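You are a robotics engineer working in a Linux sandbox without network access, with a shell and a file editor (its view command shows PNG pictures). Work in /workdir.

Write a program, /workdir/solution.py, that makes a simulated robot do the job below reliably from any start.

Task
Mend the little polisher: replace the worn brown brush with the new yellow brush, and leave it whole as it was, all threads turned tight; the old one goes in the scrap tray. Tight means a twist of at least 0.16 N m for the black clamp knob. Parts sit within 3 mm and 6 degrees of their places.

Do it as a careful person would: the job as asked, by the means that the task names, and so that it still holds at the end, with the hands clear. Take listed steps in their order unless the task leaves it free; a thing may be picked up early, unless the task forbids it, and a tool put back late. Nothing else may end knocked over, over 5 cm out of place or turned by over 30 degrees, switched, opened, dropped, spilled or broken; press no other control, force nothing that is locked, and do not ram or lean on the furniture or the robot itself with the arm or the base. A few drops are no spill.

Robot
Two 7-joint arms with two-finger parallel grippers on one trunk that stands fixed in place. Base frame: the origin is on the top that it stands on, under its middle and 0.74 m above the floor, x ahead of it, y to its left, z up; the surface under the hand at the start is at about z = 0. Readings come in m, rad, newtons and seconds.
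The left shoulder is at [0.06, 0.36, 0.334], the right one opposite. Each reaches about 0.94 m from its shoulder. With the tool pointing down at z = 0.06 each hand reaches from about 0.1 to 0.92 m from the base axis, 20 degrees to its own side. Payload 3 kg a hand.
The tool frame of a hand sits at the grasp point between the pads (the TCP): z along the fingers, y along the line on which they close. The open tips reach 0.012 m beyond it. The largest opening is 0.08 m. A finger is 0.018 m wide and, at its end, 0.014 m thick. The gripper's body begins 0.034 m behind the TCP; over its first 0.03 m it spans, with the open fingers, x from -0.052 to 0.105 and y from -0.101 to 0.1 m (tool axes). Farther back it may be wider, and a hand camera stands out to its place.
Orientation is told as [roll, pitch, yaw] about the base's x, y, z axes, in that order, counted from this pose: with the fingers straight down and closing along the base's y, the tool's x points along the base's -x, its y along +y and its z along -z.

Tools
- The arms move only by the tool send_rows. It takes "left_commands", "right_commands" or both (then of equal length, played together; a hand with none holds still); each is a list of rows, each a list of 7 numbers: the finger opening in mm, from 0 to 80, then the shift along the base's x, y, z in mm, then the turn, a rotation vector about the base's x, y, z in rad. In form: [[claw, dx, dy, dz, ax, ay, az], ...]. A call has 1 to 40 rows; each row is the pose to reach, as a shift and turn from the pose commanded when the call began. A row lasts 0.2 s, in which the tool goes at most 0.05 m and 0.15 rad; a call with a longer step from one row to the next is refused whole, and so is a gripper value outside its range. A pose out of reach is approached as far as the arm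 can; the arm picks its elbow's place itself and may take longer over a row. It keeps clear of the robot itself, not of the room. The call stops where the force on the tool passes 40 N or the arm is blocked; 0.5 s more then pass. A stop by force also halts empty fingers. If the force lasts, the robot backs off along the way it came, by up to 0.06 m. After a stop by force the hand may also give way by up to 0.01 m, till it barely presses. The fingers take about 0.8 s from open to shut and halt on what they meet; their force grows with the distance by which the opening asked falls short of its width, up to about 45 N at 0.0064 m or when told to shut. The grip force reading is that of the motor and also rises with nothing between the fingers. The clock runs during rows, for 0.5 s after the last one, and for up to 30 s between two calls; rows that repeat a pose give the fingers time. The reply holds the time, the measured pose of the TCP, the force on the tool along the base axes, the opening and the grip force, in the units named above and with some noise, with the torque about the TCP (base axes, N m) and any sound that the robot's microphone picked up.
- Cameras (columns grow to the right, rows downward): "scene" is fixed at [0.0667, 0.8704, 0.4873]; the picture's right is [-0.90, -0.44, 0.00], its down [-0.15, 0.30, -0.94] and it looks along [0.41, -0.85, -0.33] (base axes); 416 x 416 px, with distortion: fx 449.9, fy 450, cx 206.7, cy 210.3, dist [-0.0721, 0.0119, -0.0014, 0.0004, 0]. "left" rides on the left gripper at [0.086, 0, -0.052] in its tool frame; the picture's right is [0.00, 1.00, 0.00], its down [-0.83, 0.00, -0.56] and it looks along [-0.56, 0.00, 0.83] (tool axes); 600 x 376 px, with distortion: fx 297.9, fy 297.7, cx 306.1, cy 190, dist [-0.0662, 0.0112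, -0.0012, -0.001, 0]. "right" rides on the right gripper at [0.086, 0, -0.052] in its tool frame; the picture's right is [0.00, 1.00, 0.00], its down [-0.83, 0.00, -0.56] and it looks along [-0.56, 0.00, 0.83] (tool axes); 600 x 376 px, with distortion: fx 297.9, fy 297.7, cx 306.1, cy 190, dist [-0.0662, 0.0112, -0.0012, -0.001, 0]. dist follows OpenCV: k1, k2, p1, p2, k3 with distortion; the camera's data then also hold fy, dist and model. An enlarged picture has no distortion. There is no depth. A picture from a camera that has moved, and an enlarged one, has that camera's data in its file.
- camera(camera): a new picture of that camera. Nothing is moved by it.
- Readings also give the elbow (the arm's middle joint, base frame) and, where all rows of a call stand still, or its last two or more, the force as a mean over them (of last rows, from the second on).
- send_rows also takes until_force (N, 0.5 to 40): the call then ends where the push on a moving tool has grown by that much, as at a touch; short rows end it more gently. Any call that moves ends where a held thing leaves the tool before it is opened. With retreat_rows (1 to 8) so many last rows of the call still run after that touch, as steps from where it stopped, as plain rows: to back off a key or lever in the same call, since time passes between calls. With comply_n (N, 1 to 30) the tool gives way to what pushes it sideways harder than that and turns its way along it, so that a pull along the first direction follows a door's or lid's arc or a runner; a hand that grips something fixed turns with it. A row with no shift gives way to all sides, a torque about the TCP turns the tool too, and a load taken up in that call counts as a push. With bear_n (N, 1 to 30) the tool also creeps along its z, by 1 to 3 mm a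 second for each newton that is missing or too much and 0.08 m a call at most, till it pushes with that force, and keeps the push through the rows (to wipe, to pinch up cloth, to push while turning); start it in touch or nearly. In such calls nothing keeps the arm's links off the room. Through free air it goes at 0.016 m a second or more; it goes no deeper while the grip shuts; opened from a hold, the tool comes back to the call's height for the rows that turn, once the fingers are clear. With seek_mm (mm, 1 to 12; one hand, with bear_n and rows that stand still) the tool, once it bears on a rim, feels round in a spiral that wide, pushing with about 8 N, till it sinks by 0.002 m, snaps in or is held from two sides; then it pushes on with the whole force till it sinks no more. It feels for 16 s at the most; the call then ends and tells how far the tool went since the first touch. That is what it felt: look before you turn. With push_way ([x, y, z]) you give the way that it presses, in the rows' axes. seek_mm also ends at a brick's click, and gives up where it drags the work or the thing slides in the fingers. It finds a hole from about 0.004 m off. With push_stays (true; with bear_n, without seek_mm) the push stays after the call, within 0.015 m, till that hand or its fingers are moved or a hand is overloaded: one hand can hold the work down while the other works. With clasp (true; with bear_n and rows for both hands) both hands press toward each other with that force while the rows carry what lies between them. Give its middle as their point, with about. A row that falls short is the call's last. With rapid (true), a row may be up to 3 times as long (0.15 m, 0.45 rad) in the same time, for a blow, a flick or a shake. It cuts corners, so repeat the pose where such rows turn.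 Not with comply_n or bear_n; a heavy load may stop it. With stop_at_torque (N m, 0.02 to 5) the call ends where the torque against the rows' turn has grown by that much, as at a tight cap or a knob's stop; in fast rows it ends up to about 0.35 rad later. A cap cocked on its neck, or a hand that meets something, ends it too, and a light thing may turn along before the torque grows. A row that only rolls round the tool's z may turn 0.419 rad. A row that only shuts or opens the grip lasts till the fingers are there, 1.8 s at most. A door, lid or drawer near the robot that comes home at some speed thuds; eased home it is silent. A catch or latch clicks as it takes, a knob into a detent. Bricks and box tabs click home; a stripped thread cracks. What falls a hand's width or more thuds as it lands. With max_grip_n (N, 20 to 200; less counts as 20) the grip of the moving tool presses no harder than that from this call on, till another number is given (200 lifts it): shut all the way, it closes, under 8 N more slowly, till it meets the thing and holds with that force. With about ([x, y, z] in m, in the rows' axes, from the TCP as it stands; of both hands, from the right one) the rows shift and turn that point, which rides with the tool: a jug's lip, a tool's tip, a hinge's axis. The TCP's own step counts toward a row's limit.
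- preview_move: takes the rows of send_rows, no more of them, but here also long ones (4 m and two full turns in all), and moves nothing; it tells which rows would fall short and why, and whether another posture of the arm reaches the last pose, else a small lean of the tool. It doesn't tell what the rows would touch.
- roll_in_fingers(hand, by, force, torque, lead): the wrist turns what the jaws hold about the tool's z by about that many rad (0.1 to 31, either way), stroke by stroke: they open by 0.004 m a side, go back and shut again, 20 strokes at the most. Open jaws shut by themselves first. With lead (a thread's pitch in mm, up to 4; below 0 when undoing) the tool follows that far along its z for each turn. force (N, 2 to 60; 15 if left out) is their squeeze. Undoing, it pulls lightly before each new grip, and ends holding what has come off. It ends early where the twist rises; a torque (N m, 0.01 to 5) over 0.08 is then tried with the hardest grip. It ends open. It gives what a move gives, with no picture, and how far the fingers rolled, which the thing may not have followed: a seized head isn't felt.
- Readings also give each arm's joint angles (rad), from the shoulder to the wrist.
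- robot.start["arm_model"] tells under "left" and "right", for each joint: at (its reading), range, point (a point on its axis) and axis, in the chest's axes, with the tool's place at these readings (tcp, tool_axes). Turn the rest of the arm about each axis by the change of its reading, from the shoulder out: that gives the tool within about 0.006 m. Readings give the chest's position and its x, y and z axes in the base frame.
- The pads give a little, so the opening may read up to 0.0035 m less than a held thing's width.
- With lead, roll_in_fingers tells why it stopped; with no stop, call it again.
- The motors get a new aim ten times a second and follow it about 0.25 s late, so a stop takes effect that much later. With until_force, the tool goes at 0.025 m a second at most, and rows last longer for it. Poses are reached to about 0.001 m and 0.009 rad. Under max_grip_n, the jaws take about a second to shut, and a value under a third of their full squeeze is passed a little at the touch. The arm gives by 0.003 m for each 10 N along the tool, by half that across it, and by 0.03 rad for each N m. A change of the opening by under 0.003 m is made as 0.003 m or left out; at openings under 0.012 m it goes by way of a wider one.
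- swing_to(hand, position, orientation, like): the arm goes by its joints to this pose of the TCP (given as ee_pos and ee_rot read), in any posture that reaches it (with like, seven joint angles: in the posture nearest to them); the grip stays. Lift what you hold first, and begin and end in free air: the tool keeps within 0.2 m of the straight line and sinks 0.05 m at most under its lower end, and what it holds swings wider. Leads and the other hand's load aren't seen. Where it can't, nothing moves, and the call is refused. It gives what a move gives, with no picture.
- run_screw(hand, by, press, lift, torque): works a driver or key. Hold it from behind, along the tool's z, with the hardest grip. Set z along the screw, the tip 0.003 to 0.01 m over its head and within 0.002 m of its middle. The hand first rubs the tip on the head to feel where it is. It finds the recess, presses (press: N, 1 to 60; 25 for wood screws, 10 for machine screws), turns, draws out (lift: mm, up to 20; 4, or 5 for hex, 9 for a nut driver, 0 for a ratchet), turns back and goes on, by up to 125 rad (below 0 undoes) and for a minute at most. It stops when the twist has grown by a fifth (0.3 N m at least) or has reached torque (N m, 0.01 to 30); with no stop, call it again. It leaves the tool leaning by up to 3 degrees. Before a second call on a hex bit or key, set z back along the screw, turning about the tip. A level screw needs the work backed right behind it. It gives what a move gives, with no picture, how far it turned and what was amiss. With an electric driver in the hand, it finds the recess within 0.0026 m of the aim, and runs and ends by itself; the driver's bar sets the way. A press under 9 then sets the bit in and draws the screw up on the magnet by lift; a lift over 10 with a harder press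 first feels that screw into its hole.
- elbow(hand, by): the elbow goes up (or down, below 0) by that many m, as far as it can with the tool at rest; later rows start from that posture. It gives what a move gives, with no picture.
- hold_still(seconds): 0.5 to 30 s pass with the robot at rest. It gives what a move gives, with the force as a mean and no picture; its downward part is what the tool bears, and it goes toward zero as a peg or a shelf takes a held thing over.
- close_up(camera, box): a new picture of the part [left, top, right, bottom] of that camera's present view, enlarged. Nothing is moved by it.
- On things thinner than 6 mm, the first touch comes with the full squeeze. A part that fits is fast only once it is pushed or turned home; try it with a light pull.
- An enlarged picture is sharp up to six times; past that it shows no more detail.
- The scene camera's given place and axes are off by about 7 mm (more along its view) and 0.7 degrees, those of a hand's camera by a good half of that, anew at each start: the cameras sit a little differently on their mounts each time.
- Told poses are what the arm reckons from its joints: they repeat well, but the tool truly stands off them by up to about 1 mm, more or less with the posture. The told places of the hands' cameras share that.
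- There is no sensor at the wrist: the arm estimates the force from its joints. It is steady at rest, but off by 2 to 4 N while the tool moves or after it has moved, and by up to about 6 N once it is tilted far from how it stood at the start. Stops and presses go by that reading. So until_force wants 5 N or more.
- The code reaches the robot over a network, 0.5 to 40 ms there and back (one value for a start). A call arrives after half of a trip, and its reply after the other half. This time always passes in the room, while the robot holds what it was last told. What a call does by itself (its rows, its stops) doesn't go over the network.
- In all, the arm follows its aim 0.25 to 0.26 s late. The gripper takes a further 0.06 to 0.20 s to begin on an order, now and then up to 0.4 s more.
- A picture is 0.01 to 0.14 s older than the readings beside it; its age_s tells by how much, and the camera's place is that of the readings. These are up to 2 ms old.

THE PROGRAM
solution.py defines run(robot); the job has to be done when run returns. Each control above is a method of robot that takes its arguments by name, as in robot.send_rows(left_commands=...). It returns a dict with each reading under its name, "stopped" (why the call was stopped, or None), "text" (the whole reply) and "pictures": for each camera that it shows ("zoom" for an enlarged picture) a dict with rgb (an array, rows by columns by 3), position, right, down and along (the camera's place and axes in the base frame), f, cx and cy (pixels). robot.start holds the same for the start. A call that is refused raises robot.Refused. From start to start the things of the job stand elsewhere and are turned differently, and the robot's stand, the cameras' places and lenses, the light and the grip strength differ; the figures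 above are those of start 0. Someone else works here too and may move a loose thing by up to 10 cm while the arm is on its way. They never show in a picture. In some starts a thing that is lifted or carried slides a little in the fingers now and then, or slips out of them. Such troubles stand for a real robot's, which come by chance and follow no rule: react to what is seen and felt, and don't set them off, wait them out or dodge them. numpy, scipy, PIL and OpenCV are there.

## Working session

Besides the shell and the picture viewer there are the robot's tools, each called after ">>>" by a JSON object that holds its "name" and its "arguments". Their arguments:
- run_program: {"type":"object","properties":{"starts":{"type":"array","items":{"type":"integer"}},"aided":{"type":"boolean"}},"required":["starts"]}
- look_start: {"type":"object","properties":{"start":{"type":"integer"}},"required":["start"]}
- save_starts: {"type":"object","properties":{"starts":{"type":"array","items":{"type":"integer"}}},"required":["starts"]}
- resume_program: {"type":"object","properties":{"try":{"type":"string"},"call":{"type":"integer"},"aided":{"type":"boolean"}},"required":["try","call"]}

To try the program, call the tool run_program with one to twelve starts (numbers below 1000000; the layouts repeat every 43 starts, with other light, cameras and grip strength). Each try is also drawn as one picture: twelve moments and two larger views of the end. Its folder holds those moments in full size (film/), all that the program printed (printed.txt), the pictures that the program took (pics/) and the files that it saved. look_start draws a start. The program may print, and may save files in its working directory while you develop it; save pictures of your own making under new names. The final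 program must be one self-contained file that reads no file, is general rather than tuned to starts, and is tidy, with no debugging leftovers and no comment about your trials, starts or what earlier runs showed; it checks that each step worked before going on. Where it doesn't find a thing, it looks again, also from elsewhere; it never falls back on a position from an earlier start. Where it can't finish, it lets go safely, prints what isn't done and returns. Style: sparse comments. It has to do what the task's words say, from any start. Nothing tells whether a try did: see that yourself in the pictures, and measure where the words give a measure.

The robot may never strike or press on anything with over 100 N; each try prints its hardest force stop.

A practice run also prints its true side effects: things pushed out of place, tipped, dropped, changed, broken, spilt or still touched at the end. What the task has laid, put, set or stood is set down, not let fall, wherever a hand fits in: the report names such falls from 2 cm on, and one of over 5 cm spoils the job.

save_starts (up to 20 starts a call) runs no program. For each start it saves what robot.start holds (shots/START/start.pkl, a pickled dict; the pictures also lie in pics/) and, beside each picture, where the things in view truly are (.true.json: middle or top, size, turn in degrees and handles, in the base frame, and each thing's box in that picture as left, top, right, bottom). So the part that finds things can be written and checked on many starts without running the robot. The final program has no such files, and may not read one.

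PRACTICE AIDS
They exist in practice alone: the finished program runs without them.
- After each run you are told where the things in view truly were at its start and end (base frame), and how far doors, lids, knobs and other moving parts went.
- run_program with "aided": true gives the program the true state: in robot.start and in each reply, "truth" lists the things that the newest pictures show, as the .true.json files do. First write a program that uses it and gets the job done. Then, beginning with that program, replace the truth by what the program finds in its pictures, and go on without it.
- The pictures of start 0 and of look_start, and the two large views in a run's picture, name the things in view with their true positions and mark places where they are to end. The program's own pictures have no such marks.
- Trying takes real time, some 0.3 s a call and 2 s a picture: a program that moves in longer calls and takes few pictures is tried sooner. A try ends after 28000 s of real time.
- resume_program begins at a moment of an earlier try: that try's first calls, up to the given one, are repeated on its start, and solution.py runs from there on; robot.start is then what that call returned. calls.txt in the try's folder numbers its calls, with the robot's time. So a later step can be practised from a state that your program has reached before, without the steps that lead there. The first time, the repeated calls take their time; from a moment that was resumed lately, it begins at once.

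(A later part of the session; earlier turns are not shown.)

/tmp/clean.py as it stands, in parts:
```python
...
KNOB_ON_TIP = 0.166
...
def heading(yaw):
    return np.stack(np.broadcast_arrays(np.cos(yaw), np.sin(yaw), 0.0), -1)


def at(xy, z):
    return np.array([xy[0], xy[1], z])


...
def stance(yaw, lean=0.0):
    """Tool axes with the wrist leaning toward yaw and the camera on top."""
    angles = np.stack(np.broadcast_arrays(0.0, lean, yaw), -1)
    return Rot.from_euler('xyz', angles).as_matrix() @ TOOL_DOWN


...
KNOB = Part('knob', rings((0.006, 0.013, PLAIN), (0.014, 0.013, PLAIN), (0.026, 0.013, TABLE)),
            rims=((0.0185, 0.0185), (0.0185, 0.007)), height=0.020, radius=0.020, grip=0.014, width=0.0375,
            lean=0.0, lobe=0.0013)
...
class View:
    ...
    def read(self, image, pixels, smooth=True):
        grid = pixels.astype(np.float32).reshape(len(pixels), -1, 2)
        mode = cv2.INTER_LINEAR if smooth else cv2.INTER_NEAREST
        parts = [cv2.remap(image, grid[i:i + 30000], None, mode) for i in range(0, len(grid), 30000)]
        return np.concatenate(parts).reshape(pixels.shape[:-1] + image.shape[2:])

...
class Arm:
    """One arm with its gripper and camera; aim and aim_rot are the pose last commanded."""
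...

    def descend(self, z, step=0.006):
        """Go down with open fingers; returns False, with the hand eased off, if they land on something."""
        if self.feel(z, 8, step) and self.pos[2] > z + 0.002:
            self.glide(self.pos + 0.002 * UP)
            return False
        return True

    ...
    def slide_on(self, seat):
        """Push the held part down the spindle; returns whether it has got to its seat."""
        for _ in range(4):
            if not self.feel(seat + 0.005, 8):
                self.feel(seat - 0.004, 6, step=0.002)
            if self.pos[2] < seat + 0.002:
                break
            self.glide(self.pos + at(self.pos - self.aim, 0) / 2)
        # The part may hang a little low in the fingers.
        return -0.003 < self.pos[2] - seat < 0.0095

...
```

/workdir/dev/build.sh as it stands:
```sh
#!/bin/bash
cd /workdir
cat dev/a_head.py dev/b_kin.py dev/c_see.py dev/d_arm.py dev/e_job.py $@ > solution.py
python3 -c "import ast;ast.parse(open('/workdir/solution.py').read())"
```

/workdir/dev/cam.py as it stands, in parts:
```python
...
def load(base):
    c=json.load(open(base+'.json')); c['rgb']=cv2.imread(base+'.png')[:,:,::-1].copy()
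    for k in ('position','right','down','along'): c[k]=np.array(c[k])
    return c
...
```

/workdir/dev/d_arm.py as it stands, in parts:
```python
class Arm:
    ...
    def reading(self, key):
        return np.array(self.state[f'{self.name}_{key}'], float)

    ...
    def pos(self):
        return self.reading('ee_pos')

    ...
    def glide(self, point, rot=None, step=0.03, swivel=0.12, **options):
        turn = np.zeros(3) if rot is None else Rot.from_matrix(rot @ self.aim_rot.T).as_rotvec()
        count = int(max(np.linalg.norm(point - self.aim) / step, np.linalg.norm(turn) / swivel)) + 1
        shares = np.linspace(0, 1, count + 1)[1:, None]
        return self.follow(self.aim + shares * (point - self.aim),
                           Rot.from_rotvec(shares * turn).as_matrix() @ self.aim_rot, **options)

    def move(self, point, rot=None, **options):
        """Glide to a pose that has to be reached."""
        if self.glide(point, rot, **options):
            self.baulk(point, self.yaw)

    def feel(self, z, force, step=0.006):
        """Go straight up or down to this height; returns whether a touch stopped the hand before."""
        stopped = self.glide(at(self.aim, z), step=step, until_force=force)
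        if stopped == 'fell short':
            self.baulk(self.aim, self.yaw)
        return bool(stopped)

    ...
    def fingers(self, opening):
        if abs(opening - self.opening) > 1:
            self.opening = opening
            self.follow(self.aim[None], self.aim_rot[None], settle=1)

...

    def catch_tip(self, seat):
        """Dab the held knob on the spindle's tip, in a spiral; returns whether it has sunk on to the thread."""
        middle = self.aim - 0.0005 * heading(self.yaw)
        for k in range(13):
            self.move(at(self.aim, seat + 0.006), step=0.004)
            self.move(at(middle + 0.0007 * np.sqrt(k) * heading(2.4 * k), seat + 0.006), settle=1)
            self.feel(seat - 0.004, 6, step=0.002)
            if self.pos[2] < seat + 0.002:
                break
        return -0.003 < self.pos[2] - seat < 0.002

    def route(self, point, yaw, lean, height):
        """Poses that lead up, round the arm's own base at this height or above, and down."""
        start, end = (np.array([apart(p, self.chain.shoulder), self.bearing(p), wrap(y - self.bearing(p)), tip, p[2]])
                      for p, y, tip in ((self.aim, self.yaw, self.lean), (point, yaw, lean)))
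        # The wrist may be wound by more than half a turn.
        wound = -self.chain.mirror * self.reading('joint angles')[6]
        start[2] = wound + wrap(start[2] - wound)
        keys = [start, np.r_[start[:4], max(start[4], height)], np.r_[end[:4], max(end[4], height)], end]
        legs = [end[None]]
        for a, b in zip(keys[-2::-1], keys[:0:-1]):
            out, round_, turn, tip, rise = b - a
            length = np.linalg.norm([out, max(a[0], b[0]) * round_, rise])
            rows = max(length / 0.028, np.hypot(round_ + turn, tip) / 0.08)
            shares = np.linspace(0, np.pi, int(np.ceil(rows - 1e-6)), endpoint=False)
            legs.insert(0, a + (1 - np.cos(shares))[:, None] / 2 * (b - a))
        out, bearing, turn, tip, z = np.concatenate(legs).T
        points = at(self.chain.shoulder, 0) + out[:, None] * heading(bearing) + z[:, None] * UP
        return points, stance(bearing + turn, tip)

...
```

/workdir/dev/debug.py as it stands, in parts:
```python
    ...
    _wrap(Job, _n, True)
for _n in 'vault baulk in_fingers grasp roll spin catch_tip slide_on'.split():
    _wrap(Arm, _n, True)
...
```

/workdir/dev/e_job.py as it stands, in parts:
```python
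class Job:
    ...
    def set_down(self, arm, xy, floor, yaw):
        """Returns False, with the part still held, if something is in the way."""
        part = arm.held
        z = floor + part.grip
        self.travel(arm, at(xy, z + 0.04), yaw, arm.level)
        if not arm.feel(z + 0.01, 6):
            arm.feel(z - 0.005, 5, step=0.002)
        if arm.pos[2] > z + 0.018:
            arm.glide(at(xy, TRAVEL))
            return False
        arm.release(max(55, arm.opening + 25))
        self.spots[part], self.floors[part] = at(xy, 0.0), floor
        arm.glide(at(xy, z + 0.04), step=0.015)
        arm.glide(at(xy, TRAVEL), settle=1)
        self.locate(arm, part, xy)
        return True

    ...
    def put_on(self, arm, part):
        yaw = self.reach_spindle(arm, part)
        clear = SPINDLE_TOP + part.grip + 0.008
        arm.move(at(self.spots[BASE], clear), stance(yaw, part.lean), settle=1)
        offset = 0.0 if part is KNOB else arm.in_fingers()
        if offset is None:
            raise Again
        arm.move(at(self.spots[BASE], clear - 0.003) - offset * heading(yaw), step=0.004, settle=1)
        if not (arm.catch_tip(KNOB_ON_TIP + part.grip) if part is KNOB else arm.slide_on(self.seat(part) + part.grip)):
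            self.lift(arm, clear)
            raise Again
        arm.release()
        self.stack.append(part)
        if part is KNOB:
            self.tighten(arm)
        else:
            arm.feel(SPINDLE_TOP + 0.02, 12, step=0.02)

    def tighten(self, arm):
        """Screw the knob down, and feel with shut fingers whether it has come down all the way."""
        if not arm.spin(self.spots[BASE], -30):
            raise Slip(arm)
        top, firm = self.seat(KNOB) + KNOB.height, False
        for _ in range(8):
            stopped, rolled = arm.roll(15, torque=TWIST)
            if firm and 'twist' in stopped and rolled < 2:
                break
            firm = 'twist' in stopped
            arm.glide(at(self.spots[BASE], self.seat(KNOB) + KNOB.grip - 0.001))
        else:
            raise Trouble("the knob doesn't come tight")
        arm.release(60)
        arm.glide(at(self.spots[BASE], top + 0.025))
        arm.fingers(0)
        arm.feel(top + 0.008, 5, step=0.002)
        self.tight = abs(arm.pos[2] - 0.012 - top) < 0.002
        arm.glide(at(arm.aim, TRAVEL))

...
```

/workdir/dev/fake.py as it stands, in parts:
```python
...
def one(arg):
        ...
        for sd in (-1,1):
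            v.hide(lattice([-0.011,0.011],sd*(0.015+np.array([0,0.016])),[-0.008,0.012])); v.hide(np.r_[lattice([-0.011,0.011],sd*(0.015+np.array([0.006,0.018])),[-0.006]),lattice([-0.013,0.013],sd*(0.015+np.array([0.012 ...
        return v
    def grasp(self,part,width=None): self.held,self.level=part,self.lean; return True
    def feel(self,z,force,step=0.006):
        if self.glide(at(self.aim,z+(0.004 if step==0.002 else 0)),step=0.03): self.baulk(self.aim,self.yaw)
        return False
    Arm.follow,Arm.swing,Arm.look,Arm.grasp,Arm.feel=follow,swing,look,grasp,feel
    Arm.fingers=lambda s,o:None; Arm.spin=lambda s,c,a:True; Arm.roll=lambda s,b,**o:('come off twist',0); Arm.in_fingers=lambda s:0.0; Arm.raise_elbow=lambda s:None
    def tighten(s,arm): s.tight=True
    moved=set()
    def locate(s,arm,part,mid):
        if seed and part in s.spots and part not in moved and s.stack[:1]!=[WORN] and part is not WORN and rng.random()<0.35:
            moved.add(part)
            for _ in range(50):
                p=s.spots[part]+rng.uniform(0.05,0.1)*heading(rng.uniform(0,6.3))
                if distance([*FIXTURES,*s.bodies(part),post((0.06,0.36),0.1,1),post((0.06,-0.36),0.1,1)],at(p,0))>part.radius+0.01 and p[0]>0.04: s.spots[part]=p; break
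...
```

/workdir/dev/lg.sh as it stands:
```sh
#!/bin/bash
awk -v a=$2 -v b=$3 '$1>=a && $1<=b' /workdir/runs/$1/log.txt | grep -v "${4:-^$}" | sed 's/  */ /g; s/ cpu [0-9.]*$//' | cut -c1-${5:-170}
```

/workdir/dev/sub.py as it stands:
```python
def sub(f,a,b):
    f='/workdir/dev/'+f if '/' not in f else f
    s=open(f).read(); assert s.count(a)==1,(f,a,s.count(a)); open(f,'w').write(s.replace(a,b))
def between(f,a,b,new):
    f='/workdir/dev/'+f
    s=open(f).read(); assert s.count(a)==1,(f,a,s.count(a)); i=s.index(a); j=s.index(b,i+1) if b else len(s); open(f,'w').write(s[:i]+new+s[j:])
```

```bash
cd /workdir && ls runs/034_start4302 runs/034_start4302/film; ls runs/034_start4302/pics | tail -6; cat runs/034_start4302/pics/$(ls runs/034_start4302/pics | grep json | tail -1) | head -c 600; echo; for s in 4308 4301; do awk '{print $4}' runs/034_start$s/calls.txt | sort | uniq -c | tr '\n' ' '; echo; done; grep -n roll runs/034_start430[18]/calls.txt
```

```text
runs/034_start4302:
calls.txt
film
film.png
pics
printed.txt
solution.py

runs/034_start4302/film:
00_0s.png
01_42s.png
02_66s.png
03_99s.png
04_126s.png
05_181s.png
06_226s.png
07_321s.png
08_407s.png
09_558s.png
10_654s.png
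11_763s.png
392_left.json
392_left.png
397_left.json
397_left.png
399_left.json
399_left.png
{"position": [0.2443, -0.0461, 0.2718], "right": [0.9108, 0.413, -0.0008], "down": [0.3414, -0.7515, 0.5645], "along": [0.2325, -0.5145, -0.8255], "f": 297.9, "cx": 306.1, "cy": 190.0, "fy": 297.7, "dist": [-0.0662, 0.0112, -0.0012, -0.001, 0], "model": "radial", "age_s": 0.028}
     67 camera       2 elbow       3 roll_in_fingers     434 send_rows      10 swing_to 
     60 camera       2 elbow       6 roll_in_fingers     466 send_rows      13 swing_to 
runs/034_start4301/calls.txt:122:122 194.0 s roll_in_fingers
runs/034_start4301/calls.txt:382:382 690.7 s roll_in_fingers
runs/034_start4301/calls.txt:384:384 703.5 s roll_in_fingers
runs/034_start4301/calls.txt:470:470 844.4 s roll_in_fingers
runs/034_start4301/calls.txt:535:535 980.1 s roll_in_fingers
runs/034_start4301/calls.txt:537:537 993.7 s roll_in_fingers
runs/034_start4308/calls.txt:118:118 184.2 s roll_in_fingers
runs/034_start4308/calls.txt:505:505 828.8 s roll_in_fingers
runs/034_start4308/calls.txt:507:507 842.4 s roll_in_fingers
```

```bash
cd /workdir && cat > dev/check.py <<'EOF'
import sys,glob,json,cv2,numpy as np
run=sys.argv[1]; spec=eval(sys.argv[2])
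def crop(d,p,size,last=3):
    best=None
    for f in sorted(glob.glob(d+'/pics/*.json')):
        c=json.load(open(f)); v=np.array(p)-c['position']; z=v@c['along']
        if z<0.08: continue
        u=c['cx']+c['f']*(v@c['right'])/z; w=c['cy']+c['f']*(v@c['down'])/z; h=int(size*c['f']/z)
        if 0.6*h<u<600-0.6*h and 0.6*h<w<376-0.6*h and not (150<u<460 and w>200): best=(f,int(u),int(w),h)
    if not best: return np.zeros((210,210,3),np.uint8)
    f,u,w,h=best; im=np.pad(cv2.imread(f[:-4]+'png'),((400,400),(400,400),(0,0)))[w+400-h:w+400+h,u+400-h:u+400+h]
    im=cv2.resize(im,(210,210),interpolation=cv2.INTER_CUBIC); cv2.putText(im,d.split('start')[1]+' #'+f.split('/')[-1][:3],(2,14),0,0.5,(0,255,255),1); return im
ims=[]
for s,(bx,by,tx,ty) in spec.items():
    d=f'/workdir/runs/{run}_start{s}'
    ims+=[crop(d,[tx,ty,0.01],0.11),crop(d,[bx,by,0.1],0.09)]
while len(ims)%6: ims.append(ims[0]*0)
cv2.imwrite('/tmp/m.png',np.vstack([np.hstack(ims[i:i+6]) for i in range(0,len(ims),6)]))
EOF
python3 dev/check.py 034 "{4302:(.254,-.068,.26,.135),4305:(.314,.006,.26,.235),4301:(.204,-.173,.26,.135),4307:(.201,.105,.26,.335),4308:(.2,-.13,.26,.135),4327:(.292,-.065,.26,.235)}"; cp solution.py /tmp/clean.py; dev/build.sh dev/debug.py
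```

```text
(no output)
```

View /tmp/m.png

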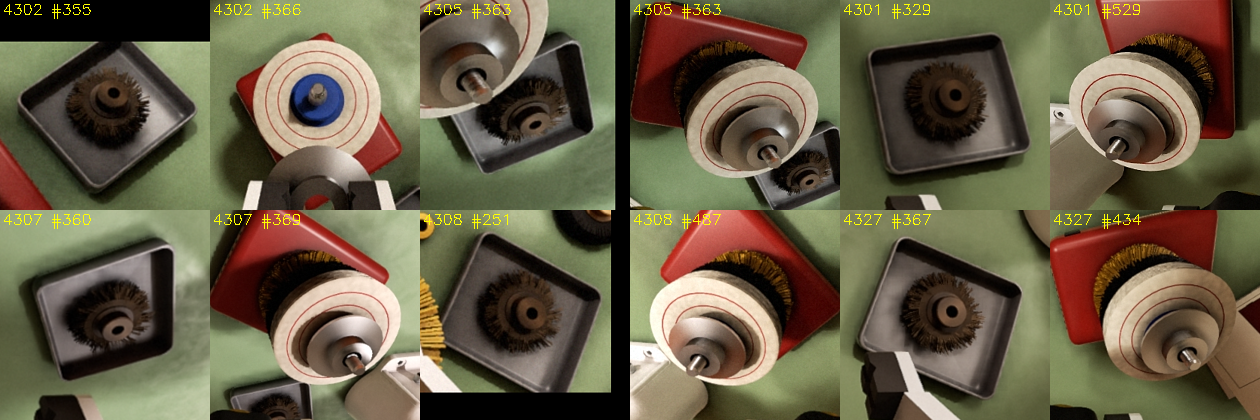

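>>> {"name": "run_program", "arguments": {"starts": [4301,4308], "aided": true}}

```text
start 4301: the program ran to its end; ended at 714 s after 393 calls; force stops 0; side effects: none; picture: runs/035_start4301/film.png
truly, at the start (base frame, m): little polisher middle [0.204, -0.173, 0.085], turned -75.0 degrees; new yellow brush middle [0.362, -0.414, 0.015], turned 19.0 degrees; black shine brush middle [0.204, -0.173, 0.102], turned -75.0 degrees; cream buffing wheel middle [0.204, -0.173, 0.131], turned -75.0 degrees; steel flange middle [0.204, -0.173, 0.152], turned -75.0 degrees; black clamp knob middle [0.204, -0.173, 0.169], turned -75.0 degrees; worn brown brush middle [0.204, -0.173, 0.061], turned -75.0 degrees; scrap tray top [0.26, 0.135, 0.004], turned -90.0 degrees; polisher leaflet middle [0.605, -0.138, 0.133], turned -99.0 degrees
truly, at the end (base frame, m): little polisher middle [0.204, -0.173, 0.085], turned -75.0 degrees; new yellow brush middle [0.204, -0.174, 0.061], turned 116.0 degrees; black shine brush middle [0.204, -0.174, 0.102], turned -68.0 degrees; cream buffing wheel middle [0.204, -0.174, 0.131], turned -68.0 degrees; steel flange middle [0.204, -0.173, 0.152], turned -59.0 degrees; black clamp knob middle [0.204, -0.173, 0.169], turned -141.0 degrees
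The polisher is mended.
calls 393 pics 57 time 714.0 cpu 18

start 4308: the program ran to its end; ended at 745 s after 417 calls; force stops 0; side effects: none; picture: runs/035_start4308/film.png
truly, at the start (base frame, m): little polisher middle [0.2, -0.13, 0.085], turned -33.0 degrees; new yellow brush middle [0.263, -0.318, 0.015], turned 157.0 degrees; black shine brush middle [0.2, -0.13, 0.102], turned -33.0 degrees; cream buffing wheel middle [0.2, -0.13, 0.131], turned -33.0 degrees; steel flange middle [0.2, -0.13, 0.152], turned -33.0 degrees; black clamp knob middle [0.2, -0.13, 0.169], turned -33.0 degrees; worn brown brush middle [0.2, -0.13, 0.061], turned -33.0 degrees; scrap tray top [0.26, 0.135, 0.004], turned -90.0 degrees; polisher leaflet middle [0.544, 0.023, 0.133], turned -97.0 degrees
truly, at the end (base frame, m): little polisher middle [0.2, -0.129, 0.085], turned -33.0 degrees; new yellow brush middle [0.199, -0.13, 0.061], turned 141.0 degrees; black shine brush middle [0.2, -0.129, 0.102], turned -37.0 degrees; cream buffing wheel middle [0.2, -0.129, 0.131], turned 65.0 degrees; steel flange middle [0.2, -0.129, 0.152], turned -6.0 degrees; black clamp knob middle [0.2, -0.129, 0.169], turned -94.0 degrees; worn brown brush middle [0.256, 0.135, 0.019], turned -110.0 degrees; scrap tray top [0.26, 0.135, 0.004], turned -90.0 degrees
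The buffing wheel has slipped from the fingers.
The polisher is mended.
calls 417 pics 64 time 745.2 cpu 21
```

```bash
cd /workdir && sed -n '340,405p' runs/034_start4301/calls.txt | sed 's/send_rows/R/; s/ s / /' | tr '\n' ';'; echo; echo; sed -n '470,547p' runs/034_start4301/calls.txt | sed 's/send_rows/R/; s/ s / /' | tr '\n' ';'; echo; echo; sed -n '340,393p' runs/035_start4301/calls.txt | sed 's/send_rows/R/; s/ s / /' | tr '\n' ';'; echo; dev/lg.sh 035_start4301 555 720 "fit(" | tail -22; ls runs/034_start4308/pics | grep png | sed 's/_left.png/L/; s/_right.png/R/' | tr '\n' ' '
```

```text
340 581.0 R;341 581.8 R;342 583.9 R;343 585.2 R;344 588.2 R;345 589.5 R;346 590.3 R;347 592.4 R;348 593.8 R;349 597.1 R;350 598.3 R;351 599.0 R;352 601.1 R;353 602.3 R;354 604.4 R;355 605.6 R;356 606.3 R;357 608.5 R;358 609.6 R;359 611.8 R;360 612.9 R;361 613.6 R;362 615.8 R;363 616.9 R;364 619.1 R;365 620.2 R;366 621.0 R;367 623.1 R;368 624.5 R;369 626.6 R;370 627.7 R;371 628.5 R;372 630.6 R;373 631.8 R;374 633.9 R;375 635.1 R;376 635.8 R;377 638.0 R;378 639.5 R;379 641.2 R;380 642.4 R;381 643.7 R;382 690.7 roll_in_fingers;383 691.5 R;384 703.5 roll_in_fingers;385 704.4 R;386 705.4 R;387 706.9 R;388 708.9 R;389 709.7 R;390 711.3 R;391 716.0 R;392 716.7 R;393 718.5 R;394 720.8 swing_to;395 722.5 R;396 722.5 camera;397 727.0 R;398 727.8 R;399 729.5 R;400 731.1 swing_to;401 732.9 R;402 735.3 R;403 736.5 R;404 737.2 R;405 738.8 R;

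470 844.4 roll_in_fingers;471 845.3 R;472 846.1 R;473 846.2 camera;474 851.2 R;475 852.1 R;476 852.2 camera;477 853.7 R;478 854.6 R;479 855.4 R;480 856.3 R;481 857.8 R;482 859.0 R;483 860.1 R;484 860.8 R;485 862.4 R;486 863.5 R;487 865.7 R;488 867.2 R;489 868.0 R;490 870.1 R;491 871.5 R;492 873.6 R;493 875.2 R;494 875.9 R;495 878.0 R;496 879.4 R;497 881.9 R;498 883.1 R;499 883.8 R;500 886.0 R;501 887.1 R;502 889.2 R;503 890.4 R;504 891.1 R;505 893.3 R;506 894.6 R;507 896.8 R;508 897.9 R;509 898.7 R;510 900.8 R;511 902.1 R;512 904.3 R;513 905.4 R;514 906.2 R;515 908.3 R;516 909.7 R;517 913.0 R;518 914.1 R;519 914.9 R;520 917.0 R;521 918.2 R;522 920.3 R;523 921.5 R;524 922.2 R;525 924.3 R;526 925.5 R;527 927.6 R;528 928.8 R;529 929.5 R;530 931.7 R;531 932.8 R;532 936.4 R;533 937.6 R;534 939.3 R;535 980.1 roll_in_fingers;536 980.8 R;537 993.7 roll_in_fingers;538 994.7 R;539 995.6 R;540 997.1 R;541 999.5 R;542 1000.3 R;543 1001.8 R;544 1002.8 R;545 1004.1 R;546 1008.5 swing_to;547 1009.4 R;

340 584.2 R;341 584.9 R;342 587.1 R;343 588.5 R;344 590.6 R;345 591.8 R;346 592.5 R;347 594.7 R;348 596.0 R;349 599.4 R;350 600.5 R;351 601.3 R;352 603.4 R;353 604.6 R;354 606.8 R;355 607.9 R;356 608.7 R;357 610.8 R;358 612.1 R;359 614.3 R;360 615.5 R;361 616.2 R;362 618.4 R;363 619.7 R;364 622.7 R;365 623.8 R;366 624.6 R;367 626.7 R;368 628.1 R;369 630.2 R;370 631.4 R;371 632.1 R;372 634.3 R;373 635.5 R;374 637.6 R;375 638.8 R;376 639.5 R;377 641.7 R;378 643.2 R;379 645.0 R;380 646.3 R;381 647.7 R;382 686.3 roll_in_fingers;383 687.1 R;384 699.7 roll_in_fingers;385 700.6 R;386 701.6 R;387 703.2 R;388 705.5 R;389 706.3 R;390 707.9 R;391 709.4 R;392 713.1 swing_to;393 714.0 R;
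 559.5 #323 [send_rows left pos=[ 0.2034,-0.172 , 0.1801] F=[ 0.4,-0.1, 0.3] w=0.0381 stop=stopped in row 5 (left hand): the force on the tool changed by as much]
 559.5 #323 catch_tip(left,0.1800) -> True
 560.7 #324 tighten(left)
 565.5 #328 grasp(left,knob) -> True
 573.3 #333 grasp(left,knob) -> True
 580.9 #338 grasp(left,knob) -> True
 588.5 #343 grasp(left,knob) -> True
 596.0 #348 grasp(left,knob) -> True
 604.6 #353 grasp(left,knob) -> True
 612.1 #358 grasp(left,knob) -> True
 619.7 #363 grasp(left,knob) -> True
 628.1 #368 grasp(left,knob) -> True
 635.5 #373 grasp(left,knob) -> True
 643.2 #378 grasp(left,knob) -> True
 647.7 #381 spin(left,[ 0.2041,-0.1732,-1.3129],-30) -> True
 686.3 #382 [roll_in_fingers left pos=[ 0.2038,-0.1729, 0.1722] F=[-0.1,-0.8,-1.2] w=0.0566 stop=the twist at the wrist rose to the torque asked for]
 686.3 #382 roll(left,15) -> (the twist at the wrist rose to the torque asked for,7.7490)
 699.7 #384 [roll_in_fingers left pos=[ 0.2038,-0.1728, 0.172 ] F=[-1. ,-1.8,-0.7] w=0.0577 stop=the twist at the wrist rose to the torque asked for]
 699.7 #384 roll(left,15) -> (the twist at the wrist rose to the torque asked for,0.0170)
 705.5 #388 [send_rows left pos=[ 0.2043,-0.1731, 0.1906] F=[-1.4,-0.9, 0.3] w=0.0000 stop=stopped in row 9 (left hand): the force on the tool changed by as much]
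 706.3 #389 withdraw()
 714.0 #393 vault(left,[0.1243,0.5914,0.42 ],1.3000,0.7854) -> None
000L 000R 000_scene.png 011L 012L 013R 014R 016L 022R 030R 032R 035R 037R 047L 049L 051L 053L 057L 156L 160L 172L 174L 188L 192L 205L 209L 221L 223L 229L 231L 239L 241L 243L 248L 251L 253L 260L 263L 268L 270L 272L 286R 289R 294R 298R 300R 309R 311R 316R 320R 322R 329R 331R 336R 340R 342R 353L 356L 361L 363L 414L 416L 418L 423L 425L 475L 478L 480L 485L 487L 
```

```bash
cd /workdir && cat dev/restore.py; cat dev/x7.py | head -40; sed -n '350,430p' runs/034_start4308/calls.txt | sed 's/send_rows/R/; s/ s / /' | tr '\n' ';'; echo; sed -n '485,516p' runs/034_start4308/calls.txt | sed 's/send_rows/R/; s/ s / /' | tr '\n' ';'; python3 - <<'EOF'
import cv2,numpy as np
d='/workdir/runs/034_start4308/pics/'
ims=[cv2.imread(d+f'{n}_left.png')[:, 100:520] for n in (356,363,418,425,480,487)]
cv2.imwrite('/tmp/m.png',np.vstack([np.hstack(ims[0::2]),np.hstack(ims[1::2])]))
EOF
```

```text
def restore(robot, start, run_name, stack, spots, resting):
    import pickle
    first = pickle.load(open(f'/workdir/shots/{start}/start.pkl', 'rb'))
    V = pickle.load(open(f'/workdir/runs/{run_name}/views.pkl', 'rb'))
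    now = dict(robot.start)
    robot.start = dict(first)
    job = Job(robot)
    job.arms[0].state.update({k: v for k, v in now.items() if k != 'arm_model'})
    for arm in job.arms:
        arm.mount = [w for w in V if w['arm'] == arm.name][-1]['mount']
        arm.calibrated, arm.resting = True, arm.name in resting
        arm.aim, arm.aim_rot, arm.opening = arm.pos, arm.rot, 1000 * arm.width
    job.stack = stack
    for thing, spot in spots.items():
        job.spots[thing] = np.array(spot, float)
        if isinstance(thing, Part):
            job.floors[thing] = TRAY_FLOOR if thing is WORN else 0.0
    vs = [View(w['picture'], w['pos'], w['rot'], w['mount']) for w in V if w['no'] in (2, 4, 5, 6)]
    cells = lattice(np.arange(0, 0.7, 0.005), np.arange(-0.8, 0.8, 0.005), [0.0]).reshape(140, -1, 3)
    free = np.any([v.read(v.colours, v.pixels(cells), smooth=False) >> TABLE & 1 for v in vs], 0)
    job.room = cells[::5, ::5].reshape(-1, 3), 0.005 * ndimage.distance_transform_edt(np.pad(free, 1))[1:-1:5, 1:-1:5].ravel()
    return job


def tell(name):
    t = _TRUTH[_NAMES[name]]
    print(name, t['centre'], 'tilt', t['tilt'], 'yaw', t['yaw'])
    return np.array(t['centre']), np.radians(t['yaw'])


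def _run(robot):
    job = restore(robot, 202, '030_start202', [YELLOW, *OVER_THE_BRUSH], {BASE: (0.2763, -0.1434, 1.23)}, ('right',))
    arm = job.arms[0]
    print('start', arm.pos, arm.yaw)
    r = arm.call('roll_in_fingers', hand=arm.name, by=15, force=25, lead=1.25, torque=0.3)
    print(r['text'][:900].replace('\n', ' | '))
    arm.aim, arm.aim_rot, arm.opening = arm.pos, arm.rot, 1000 * arm.width
    mid = arm.yaw

    def sweep(way, limit, n=40):
        arm.release(50)
        arm.glide(at(job.spots[BASE], 0.172), stance(mid - 0.3 * way), settle=1)
        m0 = arm.reading('moment')[2]
        arm.fingers(0)
        out = [f'open {m0:.2f} shut {arm.reading("moment")[2]:.2f} w {arm.width:.4f} g {arm.reading("grasp_force")}']
        y0 = arm.yaw
        for k in range(1, n):
            arm.glide(arm.aim, stance(y0 + way * 0.04 * k), settle=1)
            m = arm.reading('moment')[2]
            out.append(f'{m:.2f}/{1000 * arm.width:.1f}')
            if abs(m - m0) > limit:
                break
        print(way, ' '.join(out))
        arm.release(50)
        arm.look()
        print('  released', arm.reading('moment')[2], {k: _TRUTH[_NAMES[k]]['yaw'] for k in ('knob', 'polisher')})

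    arm.look()
    print({k: _TRUTH[_NAMES[k]]['yaw'] for k in ('knob', 'polisher')})
    sweep(-1, 0.35)
    sweep(1, 0.9, 25)
    sweep(-1, 0.35)
    sweep(-1, 0.9)
    sweep(1, 0.9, 25)
350 595.8 R;351 596.5 R;352 597.4 R;353 598.5 R;354 599.2 R;355 600.1 R;356 601.7 R;357 602.5 R;358 603.4 R;359 604.5 R;360 605.2 R;361 609.8 R;362 611.5 R;363 613.3 R;364 614.6 R;365 615.8 R;366 617.7 R;367 617.7 camera;368 619.0 R;369 619.0 camera;370 621.0 R;371 621.0 camera;372 621.9 R;373 624.0 R;374 625.1 R;375 626.5 R;376 626.5 camera;377 630.2 R;378 630.2 camera;379 631.7 R;380 632.6 R;381 633.4 R;382 634.3 R;383 635.5 R;384 636.2 R;385 637.2 R;386 638.5 R;387 639.2 R;388 640.1 R;389 641.4 R;390 642.1 R;391 643.0 R;392 644.3 R;393 645.0 R;394 645.9 R;395 647.2 R;396 648.0 R;397 648.9 R;398 649.9 R;399 650.6 R;400 651.5 R;401 652.8 R;402 653.7 R;403 654.6 R;404 655.9 R;405 656.6 R;406 657.5 R;407 658.6 R;408 659.3 R;409 660.2 R;410 661.5 R;411 662.2 R;412 663.2 R;413 664.3 R;414 665.0 R;415 666.0 R;416 667.3 R;417 668.0 R;418 669.0 R;419 669.9 R;420 670.6 R;421 675.5 R;422 677.2 R;423 678.9 R;424 680.0 R;425 681.1 R;426 683.0 R;427 683.0 camera;428 684.4 R;429 684.4 camera;430 686.4 R;
485 760.9 R;486 762.0 R;487 764.1 R;488 765.5 R;489 766.2 R;490 768.3 R;491 769.6 R;492 771.8 R;493 772.9 R;494 773.6 R;495 775.7 R;496 777.0 R;497 779.2 R;498 780.3 R;499 781.0 R;500 783.1 R;501 784.3 R;502 786.0 R;503 787.1 R;504 788.5 R;505 828.8 roll_in_fingers;506 829.5 R;507 842.4 roll_in_fingers;508 843.4 R;509 844.3 R;510 845.8 R;511 848.1 R;512 848.8 R;513 850.4 R;514 851.9 R;515 855.9 swing_to;516 856.8 R;
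```

View /tmp/m.png

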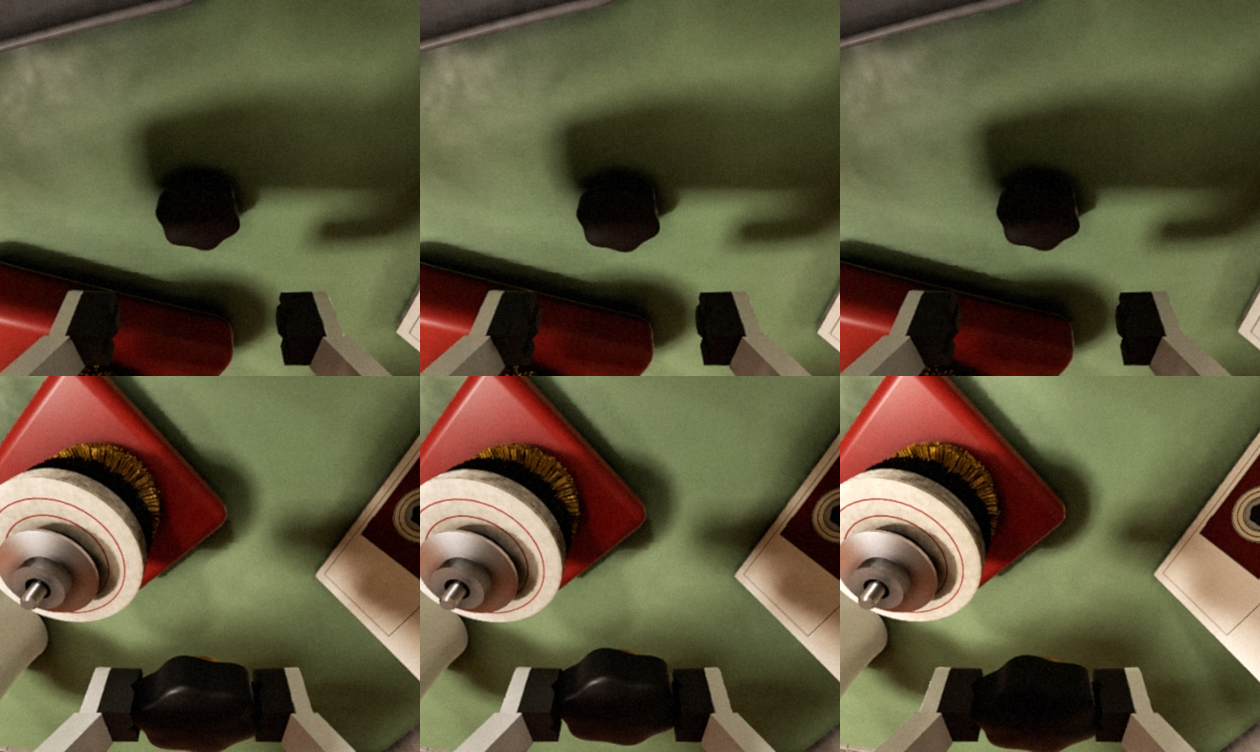

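```bash
cd /workdir && cat > solution.py <<'EOF'
import numpy as np
def run(robot):
    s=robot.start
    print({k:s[k] for k in ('left_ee_pos','left_ee_rot','left_width','left_wrist_force')})
    for cam in ('left','scene','right'):
        r=robot.camera(camera=cam)
        print(cam,[(t['name'],t.get('centre',t.get('top')),t.get('tilt'),t.get('yaw')) for t in r['truth'] if any(w in t['name'] for w in ('knob','flange','little'))])
EOF
```

```text
(no output)
```

>>> {"name": "resume_program", "arguments": {"try": "034_start4308", "call": 383, "aided": true}}

```text
start 4308: the program ran to its end; ended at 636 s after 3 calls; force stops 0; side effects: sp knob is still touched; picture: runs/036_start4308/film.png
truly, at the start (base frame, m): little polisher middle [0.2, -0.13, 0.085], turned -33.0 degrees; new yellow brush middle [0.263, -0.318, 0.015], turned 157.0 degrees; black shine brush middle [0.2, -0.13, 0.102], turned -33.0 degrees; cream buffing wheel middle [0.2, -0.13, 0.131], turned -33.0 degrees; steel flange middle [0.2, -0.13, 0.152], turned -33.0 degrees; black clamp knob middle [0.2, -0.13, 0.169], turned -33.0 degrees; worn brown brush middle [0.2, -0.13, 0.061], turned -33.0 degrees; scrap tray top [0.26, 0.135, 0.004], turned -90.0 degrees; polisher leaflet middle [0.544, 0.023, 0.133], turned -97.0 degrees
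truly, at the end (base frame, m): little polisher middle [0.2, -0.129, 0.085], turned -33.0 degrees; new yellow brush middle [0.2, -0.13, 0.061], turned 165.0 degrees; black shine brush middle [0.199, -0.129, 0.102], turned -41.0 degrees; cream buffing wheel middle [0.199, -0.129, 0.131], turned 55.0 degrees; steel flange middle [0.2, -0.129, 0.152], turned -3.0 degrees; black clamp knob middle [0.2, -0.129, 0.176], turned -90.0 degrees; worn brown brush middle [0.257, 0.135, 0.019], turned -110.0 degrees; scrap tray top [0.26, 0.135, 0.004], turned -90.0 degrees; scrap tray middle [0.26, 0.135, 0.011], turned -90.0 degrees; polisher leaflet middle [0.544, 0.023, 0.133], turned -97.0 degrees
{'left_ee_pos': [0.1993, -0.1277, 0.1833], 'left_ee_rot': [0.002, 0.007, -1.3], 'left_width': 0.037, 'left_wrist_force': [0.2, -0.3, 0.4]}
left [('little polisher', [0.2, -0.129, 0.085], 0, -33.0), ('steel flange', [0.2, -0.129, 0.152], 0, -3.0), ('black clamp knob', [0.2, -0.129, 0.176], 0, -90.0)]
scene [('little polisher', [0.2, -0.129, 0.085], 0, -33.0), ('steel flange', [0.2, -0.129, 0.152], 0, -3.0), ('black clamp knob', [0.2, -0.129, 0.176], 0, -90.0)]
right [('little polisher', [0.2, -0.129, 0.085], 0, -33.0), ('steel flange', [0.2, -0.129, 0.152], 0, -3.0), ('black clamp knob', [0.2, -0.129, 0.176], 0, -90.0)]
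```

```bash
cd /workdir && sed -n '305,335p' runs/034_start4308/calls.txt | sed 's/send_rows/R/; s/ s / /' | tr '\n' ';'; echo; sed -n '430,452p' runs/034_start4308/calls.txt | sed 's/send_rows/R/; s/ s / /' | tr '\n' ';'
```

```text
305 542.4 swing_to;306 543.3 R;307 548.5 R;308 553.0 R;309 553.0 camera;310 555.0 R;311 555.0 camera;312 556.0 R;313 558.1 R;314 559.4 R;315 560.7 R;316 560.8 camera;317 564.4 R;318 564.4 camera;319 565.9 R;320 566.8 R;321 567.5 R;322 568.5 R;323 569.8 R;324 570.5 R;325 571.4 R;326 572.8 R;327 573.5 R;328 574.5 R;329 575.6 R;330 576.3 R;331 577.3 R;332 578.6 R;333 579.3 R;334 580.2 R;335 581.4 R;
430 686.4 R;431 686.4 camera;432 687.3 R;433 689.5 R;434 690.8 R;435 692.1 R;436 692.1 camera;437 695.9 R;438 695.9 camera;439 697.4 R;440 698.3 R;441 699.0 R;442 700.0 R;443 701.1 R;444 701.9 R;445 702.8 R;446 704.2 R;447 705.3 R;448 706.5 R;449 707.2 R;450 708.7 R;451 710.0 R;452 712.2 R;
```

>>> {"name": "resume_program", "arguments": {"try": "034_start4308", "call": 323, "aided": true}}

```text
start 4308: the program ran to its end; ended at 570 s after 3 calls; force stops 0; side effects: sp knob is still touched; picture: runs/037_start4308/film.png
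truly, at the start (base frame, m): little polisher middle [0.2, -0.13, 0.085], turned -33.0 degrees; new yellow brush middle [0.263, -0.318, 0.015], turned 157.0 degrees; black shine brush middle [0.2, -0.13, 0.102], turned -33.0 degrees; cream buffing wheel middle [0.2, -0.13, 0.131], turned -33.0 degrees; steel flange middle [0.2, -0.13, 0.152], turned -33.0 degrees; black clamp knob middle [0.2, -0.13, 0.169], turned -33.0 degrees; worn brown brush middle [0.2, -0.13, 0.061], turned -33.0 degrees; scrap tray top [0.26, 0.135, 0.004], turned -90.0 degrees; polisher leaflet middle [0.544, 0.023, 0.133], turned -97.0 degrees
truly, at the end (base frame, m): little polisher middle [0.2, -0.129, 0.085], turned -33.0 degrees; new yellow brush middle [0.2, -0.13, 0.061], turned 165.0 degrees; black shine brush middle [0.199, -0.13, 0.102], turned -41.0 degrees; cream buffing wheel middle [0.199, -0.129, 0.131], turned 55.0 degrees; steel flange middle [0.199, -0.129, 0.152], turned -3.0 degrees; black clamp knob middle [0.2, -0.129, 0.176], turned -89.0 degrees; worn brown brush middle [0.257, 0.135, 0.019], turned -110.0 degrees; scrap tray top [0.26, 0.135, 0.004], turned -90.0 degrees; scrap tray middle [0.26, 0.135, 0.011], turned -90.0 degrees; polisher leaflet middle [0.544, 0.023, 0.133], turned -97.0 degrees
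{'left_ee_pos': [0.1993, -0.128, 0.1823], 'left_ee_rot': [0.002, 0.005, -1.299], 'left_width': 0.0373, 'left_wrist_force': [-0.2, -0.2, 1.6]}
left [('little polisher', [0.2, -0.129, 0.085], 0, -33.0), ('steel flange', [0.199, -0.129, 0.152], 0, -3.0), ('black clamp knob', [0.2, -0.129, 0.176], 0, -89.0)]
scene [('little polisher', [0.2, -0.129, 0.085], 0, -33.0), ('steel flange', [0.199, -0.129, 0.152], 0, -3.0), ('black clamp knob', [0.2, -0.129, 0.176], 0, -89.0)]
right [('little polisher', [0.2, -0.129, 0.085], 0, -33.0), ('steel flange', [0.199, -0.129, 0.152], 0, -3.0), ('black clamp knob', [0.2, -0.129, 0.176], 0, -89.0)]
```

```bash
cd /workdir && cat > /tmp/ed.py <<'EOF'
exec(open('/workdir/dev/sub.py').read())
between('d_arm.py', '    def catch_tip(self, seat):', '    def route(', '''    def dab(self, xy):
        """Touch down with the held knob at this place; returns the height of the touch."""
        self.move(at(self.aim, self.pos[2] + 0.006), step=0.004)
        self.move(at(xy, self.aim[2]), settle=1)
        self.feel(KNOB_ON_TIP + KNOB.grip - 0.004, 6, step=0.002)
        return self.pos[2]

    def catch_tip(self):
        """Dab the held knob round in a spiral till it sinks on to the spindle's tip; returns whether it has."""
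        middle = self.aim - 0.0005 * heading(self.yaw)
        # Well off the middle it can only land on top, which tells how low it hangs in the fingers.
        on_top = min(self.dab(middle + side * heading(self.yaw + np.pi / 2)) for side in (-0.005, 0.005))
        for k in range(13):
            sunk = on_top - self.dab(middle + 0.0007 * np.sqrt(k) * heading(2.4 * k))
            if sunk > 0.0025:
                return sunk < 0.006
        return False

''')
sub('e_job.py', "arm.catch_tip(KNOB_ON_TIP + part.grip)", "arm.catch_tip()")
EOF
python3 /tmp/ed.py; ls shots/4308 2>/dev/null; cat > dev/x8.py <<'EOF'


def run(robot):
    import pickle
    now = dict(robot.start)
    robot.start = pickle.load(open('/workdir/shots/4308/start.pkl', 'rb'))
    job = Job(robot)
    arm = job.arms[0]
    arm.state.update({k: v for k, v in now.items() if k != 'arm_model'})
    arm.aim, arm.aim_rot, arm.opening, arm.held = arm.pos, stance(-1.3), 28.5, KNOB
    middle = arm.pos
    for name, way in (('y', heading(arm.yaw + np.pi / 2)), ('x', heading(arm.yaw))):
        out = []
        for mm in (0, -7, -6, -5, -4, -3, -2, -1, 0, 1, 2, 3, 4, 5, 6, 7, 0):
            z = arm.dab(middle + mm * way / 1000)
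            out.append(f'{mm}:{1000 * z:.1f}/{arm.reading("wrist_force")[2]:.0f}/{1000 * (arm.pos - middle) @ way:.1f}')
        print(name, ' '.join(out))
EOF
dev/build.sh dev/x8.py
```

```text
(no output)
```

>>> {"name": "save_starts", "arguments": {"starts": [4308,4301]}}

```text
shots/4308: start.pkl, pics/000_scene.true.json, pics/000_right.true.json, pics/000_left.true.json
shots/4301: start.pkl, pics/000_scene.true.json, pics/000_right.true.json, pics/000_left.true.json
```

>>> {"name": "resume_program", "arguments": {"try": "034_start4308", "call": 323, "aided": true}}

```text
start 4308: the program ran to its end; ended at 685 s after 102 calls; force stops 0; side effects: sp knob is still touched; picture: runs/039_start4308/film.png
truly, at the start (base frame, m): little polisher middle [0.2, -0.13, 0.085], turned -33.0 degrees; new yellow brush middle [0.263, -0.318, 0.015], turned 157.0 degrees; black shine brush middle [0.2, -0.13, 0.102], turned -33.0 degrees; cream buffing wheel middle [0.2, -0.13, 0.131], turned -33.0 degrees; steel flange middle [0.2, -0.13, 0.152], turned -33.0 degrees; black clamp knob middle [0.2, -0.13, 0.169], turned -33.0 degrees; worn brown brush middle [0.2, -0.13, 0.061], turned -33.0 degrees; scrap tray top [0.26, 0.135, 0.004], turned -90.0 degrees; polisher leaflet middle [0.544, 0.023, 0.133], turned -97.0 degrees
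truly, at the end (base frame, m): little polisher middle [0.2, -0.129, 0.085], turned -33.0 degrees; new yellow brush middle [0.2, -0.13, 0.061], turned 165.0 degrees; black shine brush middle [0.199, -0.13, 0.102], turned -41.0 degrees; cream buffing wheel middle [0.2, -0.129, 0.131], turned 55.0 degrees; steel flange middle [0.2, -0.129, 0.152], turned -3.0 degrees; black clamp knob middle [0.201, -0.13, 0.18], turned -89.0 degrees; worn brown brush middle [0.257, 0.135, 0.019], turned -110.0 degrees; scrap tray top [0.26, 0.135, 0.004], turned -90.0 degrees; scrap tray middle [0.26, 0.135, 0.011], turned -90.0 degrees; polisher leaflet middle [0.544, 0.023, 0.133], turned -97.0 degrees
y 0:185.3/1/0.6 -7:185.8/1/-6.6 -6:186.1/0/-5.8 -5:186.0/1/-4.9 -4:185.8/2/-3.8 -3:185.8/1/-2.4 -2:185.7/2/-2.0 -1:182.2/0/-0.1 0:185.0/-0/0.0 1:184.7/-2/0.5 2:185.8/-1/2.2 3:185.7/-1/3.4 4:185.8/0/4.5 5:185.8/1/5.7 6:185.8/1/6.9 7:185.7/0/7.8 0:182.3/1/-0.0
x 0:185.2/1/0.9 -7:185.7/2/-5.9 -6:186.0/1/-5.2 -5:186.2/1/-4.6 -4:185.8/1/-3.4 -3:186.1/1/-2.2 -2:185.8/1/-1.2 -1:183.5/-1/-0.1 0:184.8/1/0.9 1:185.9/1/2.6 2:185.9/2/3.6 3:185.8/0/4.4 4:186.1/1/5.5 5:185.9/1/6.2 6:185.9/0/7.5 7:185.7/1/8.5 0:185.9/1/1.4
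```

```bash
cd /workdir && cat > /tmp/ed.py <<'EOF'
exec(open('/workdir/dev/sub.py').read())
sub('d_arm.py', "range(13):\n            sunk = on_top - self.dab(middle + 0.0007", "range(19):\n            sunk = on_top - self.dab(middle + 0.0006")
sub('d_arm.py', "if sunk > 0.0025:", "if sunk > 0.002:")
EOF
python3 /tmp/ed.py; cat > dev/x9.py <<'EOF'


def run(robot):
    import pickle
    now = dict(robot.start)
    print(now['left_ee_pos'], now['left_wrist_force'], now['left_width'], now['stopped'])
    robot.start = pickle.load(open('/workdir/shots/4301/start.pkl', 'rb'))
    job = Job(robot)
    arm = job.arms[0]
    arm.state.update({k: v for k, v in now.items() if k != 'arm_model'})
    arm.aim, arm.aim_rot, arm.opening = arm.pos, arm.rot, 0
    out = []
    for _ in range(12):
        arm.feel(0.187, 5, step=0.002)
        out.append(f'{1000 * arm.pos[2]:.1f}')
        arm.feel(0.187, 5, step=0.002)
        out.append(f'({1000 * arm.pos[2]:.1f})')
        arm.glide(at(arm.aim, 0.204))
    print(' '.join(out))
EOF
dev/build.sh dev/x9.py
```

```text
(no output)
```

>>> {"name": "resume_program", "arguments": {"try": "034_start4301", "call": 388, "aided": true}}

```text
start 4301: the program ran to its end; ended at 757 s after 36 calls; force stops 0; side effects: none; picture: runs/040_start4301/film.png
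truly, at the start (base frame, m): little polisher middle [0.204, -0.173, 0.085], turned -75.0 degrees; new yellow brush middle [0.362, -0.414, 0.015], turned 19.0 degrees; black shine brush middle [0.204, -0.173, 0.102], turned -75.0 degrees; cream buffing wheel middle [0.204, -0.173, 0.131], turned -75.0 degrees; steel flange middle [0.204, -0.173, 0.152], turned -75.0 degrees; black clamp knob middle [0.204, -0.173, 0.169], turned -75.0 degrees; worn brown brush middle [0.204, -0.173, 0.061], turned -75.0 degrees; scrap tray top [0.26, 0.135, 0.004], turned -90.0 degrees; polisher leaflet middle [0.605, -0.138, 0.133], turned -99.0 degrees
truly, at the end (base frame, m): little polisher middle [0.204, -0.173, 0.085], turned -75.0 degrees; new yellow brush middle [0.204, -0.173, 0.061], turned 116.0 degrees; black shine brush middle [0.204, -0.173, 0.102], turned -68.0 degrees; cream buffing wheel middle [0.204, -0.173, 0.131], turned -68.0 degrees; steel flange middle [0.204, -0.173, 0.152], turned -58.0 degrees; black clamp knob middle [0.204, -0.173, 0.169], turned -141.0 degrees; worn brown brush middle [0.258, 0.136, 0.019], turned -177.0 degrees; scrap tray top [0.26, 0.135, 0.004], turned -90.0 degrees; scrap tray middle [0.26, 0.135, 0.011], turned -90.0 degrees; polisher leaflet middle [0.605, -0.138, 0.133], turned -99.0 degrees
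[0.2034, -0.1722, 0.1938] [0.5, -2.8, -0.7] 0.0 stopped in row 7 (left hand): the force on the tool changed by as much as was asked; the commanded pose now lies on the row's line, as far along as the tool got
190.5 (190.5) 190.7 (190.7) 190.7 (190.7) 190.6 (190.6) 190.6 (190.6) 190.8 (190.8) 191.6 (190.7) 190.8 (190.8) 190.7 (190.7) 190.6 (190.6) 190.8 (190.8) 190.7 (190.7)
```

```bash
cd /workdir && cat > /tmp/ed.py <<'EOF'
exec(open('/workdir/dev/sub.py').read())
sub('d_arm.py', '    def descend(self, z, step=0.006):', '''    def touch(self, z):
        """Go down gently, to this height at most; returns the height that is reached."""
        # Noise in the force can stop the hand in free air, so a stop is tried once more.
        if self.feel(z, 6, step=0.002):
            self.feel(z, 6, step=0.002)
        return self.pos[2]

    def descend(self, z, step=0.006):''')
sub('d_arm.py', '''        self.feel(KNOB_ON_TIP + KNOB.grip - 0.004, 6, step=0.002)
        return self.pos[2]
''', '''        return self.touch(KNOB_ON_TIP + KNOB.grip - 0.004)
''')
sub('d_arm.py', "                self.feel(seat - 0.004, 6, step=0.002)\n", "                self.touch(seat - 0.004)\n")
sub('e_job.py', '''        if not arm.feel(z + 0.01, 6):
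            arm.feel(z - 0.005, 5, step=0.002)
        if arm.pos[2] > z + 0.018:
''', '''        arm.feel(z + 0.01, 6)
        if arm.touch(z - 0.005) > z + 0.018:
''')
sub('e_job.py', '''        arm.feel(top + 0.008, 5, step=0.002)
        self.tight = abs(arm.pos[2] - 0.012 - top) < 0.002
''', '''        self.tight = abs(arm.touch(top + 0.008) - 0.012 - top) < 0.002
''')
sub('debug.py', "catch_tip slide_on'", "catch_tip slide_on dab touch'")
sub('fake.py', "Arm.fingers=lambda", "Arm.catch_tip=lambda s:True; Arm.fingers=lambda")
EOF
python3 /tmp/ed.py; dev/build.sh; cp solution.py /tmp/clean.py; awk 'length>120' solution.py | wc -l; timeout 500 python3 dev/fake.py "[1]" "range(0,43,4)" | tail -3; dev/build.sh dev/debug.py
```

```text
0
0 1 ok | relay knob [ 0.24 -0.17] lean 0.4 1
{'rows': 10871, 'rest': 33, 'swing': 6, 'ok': 11}
```

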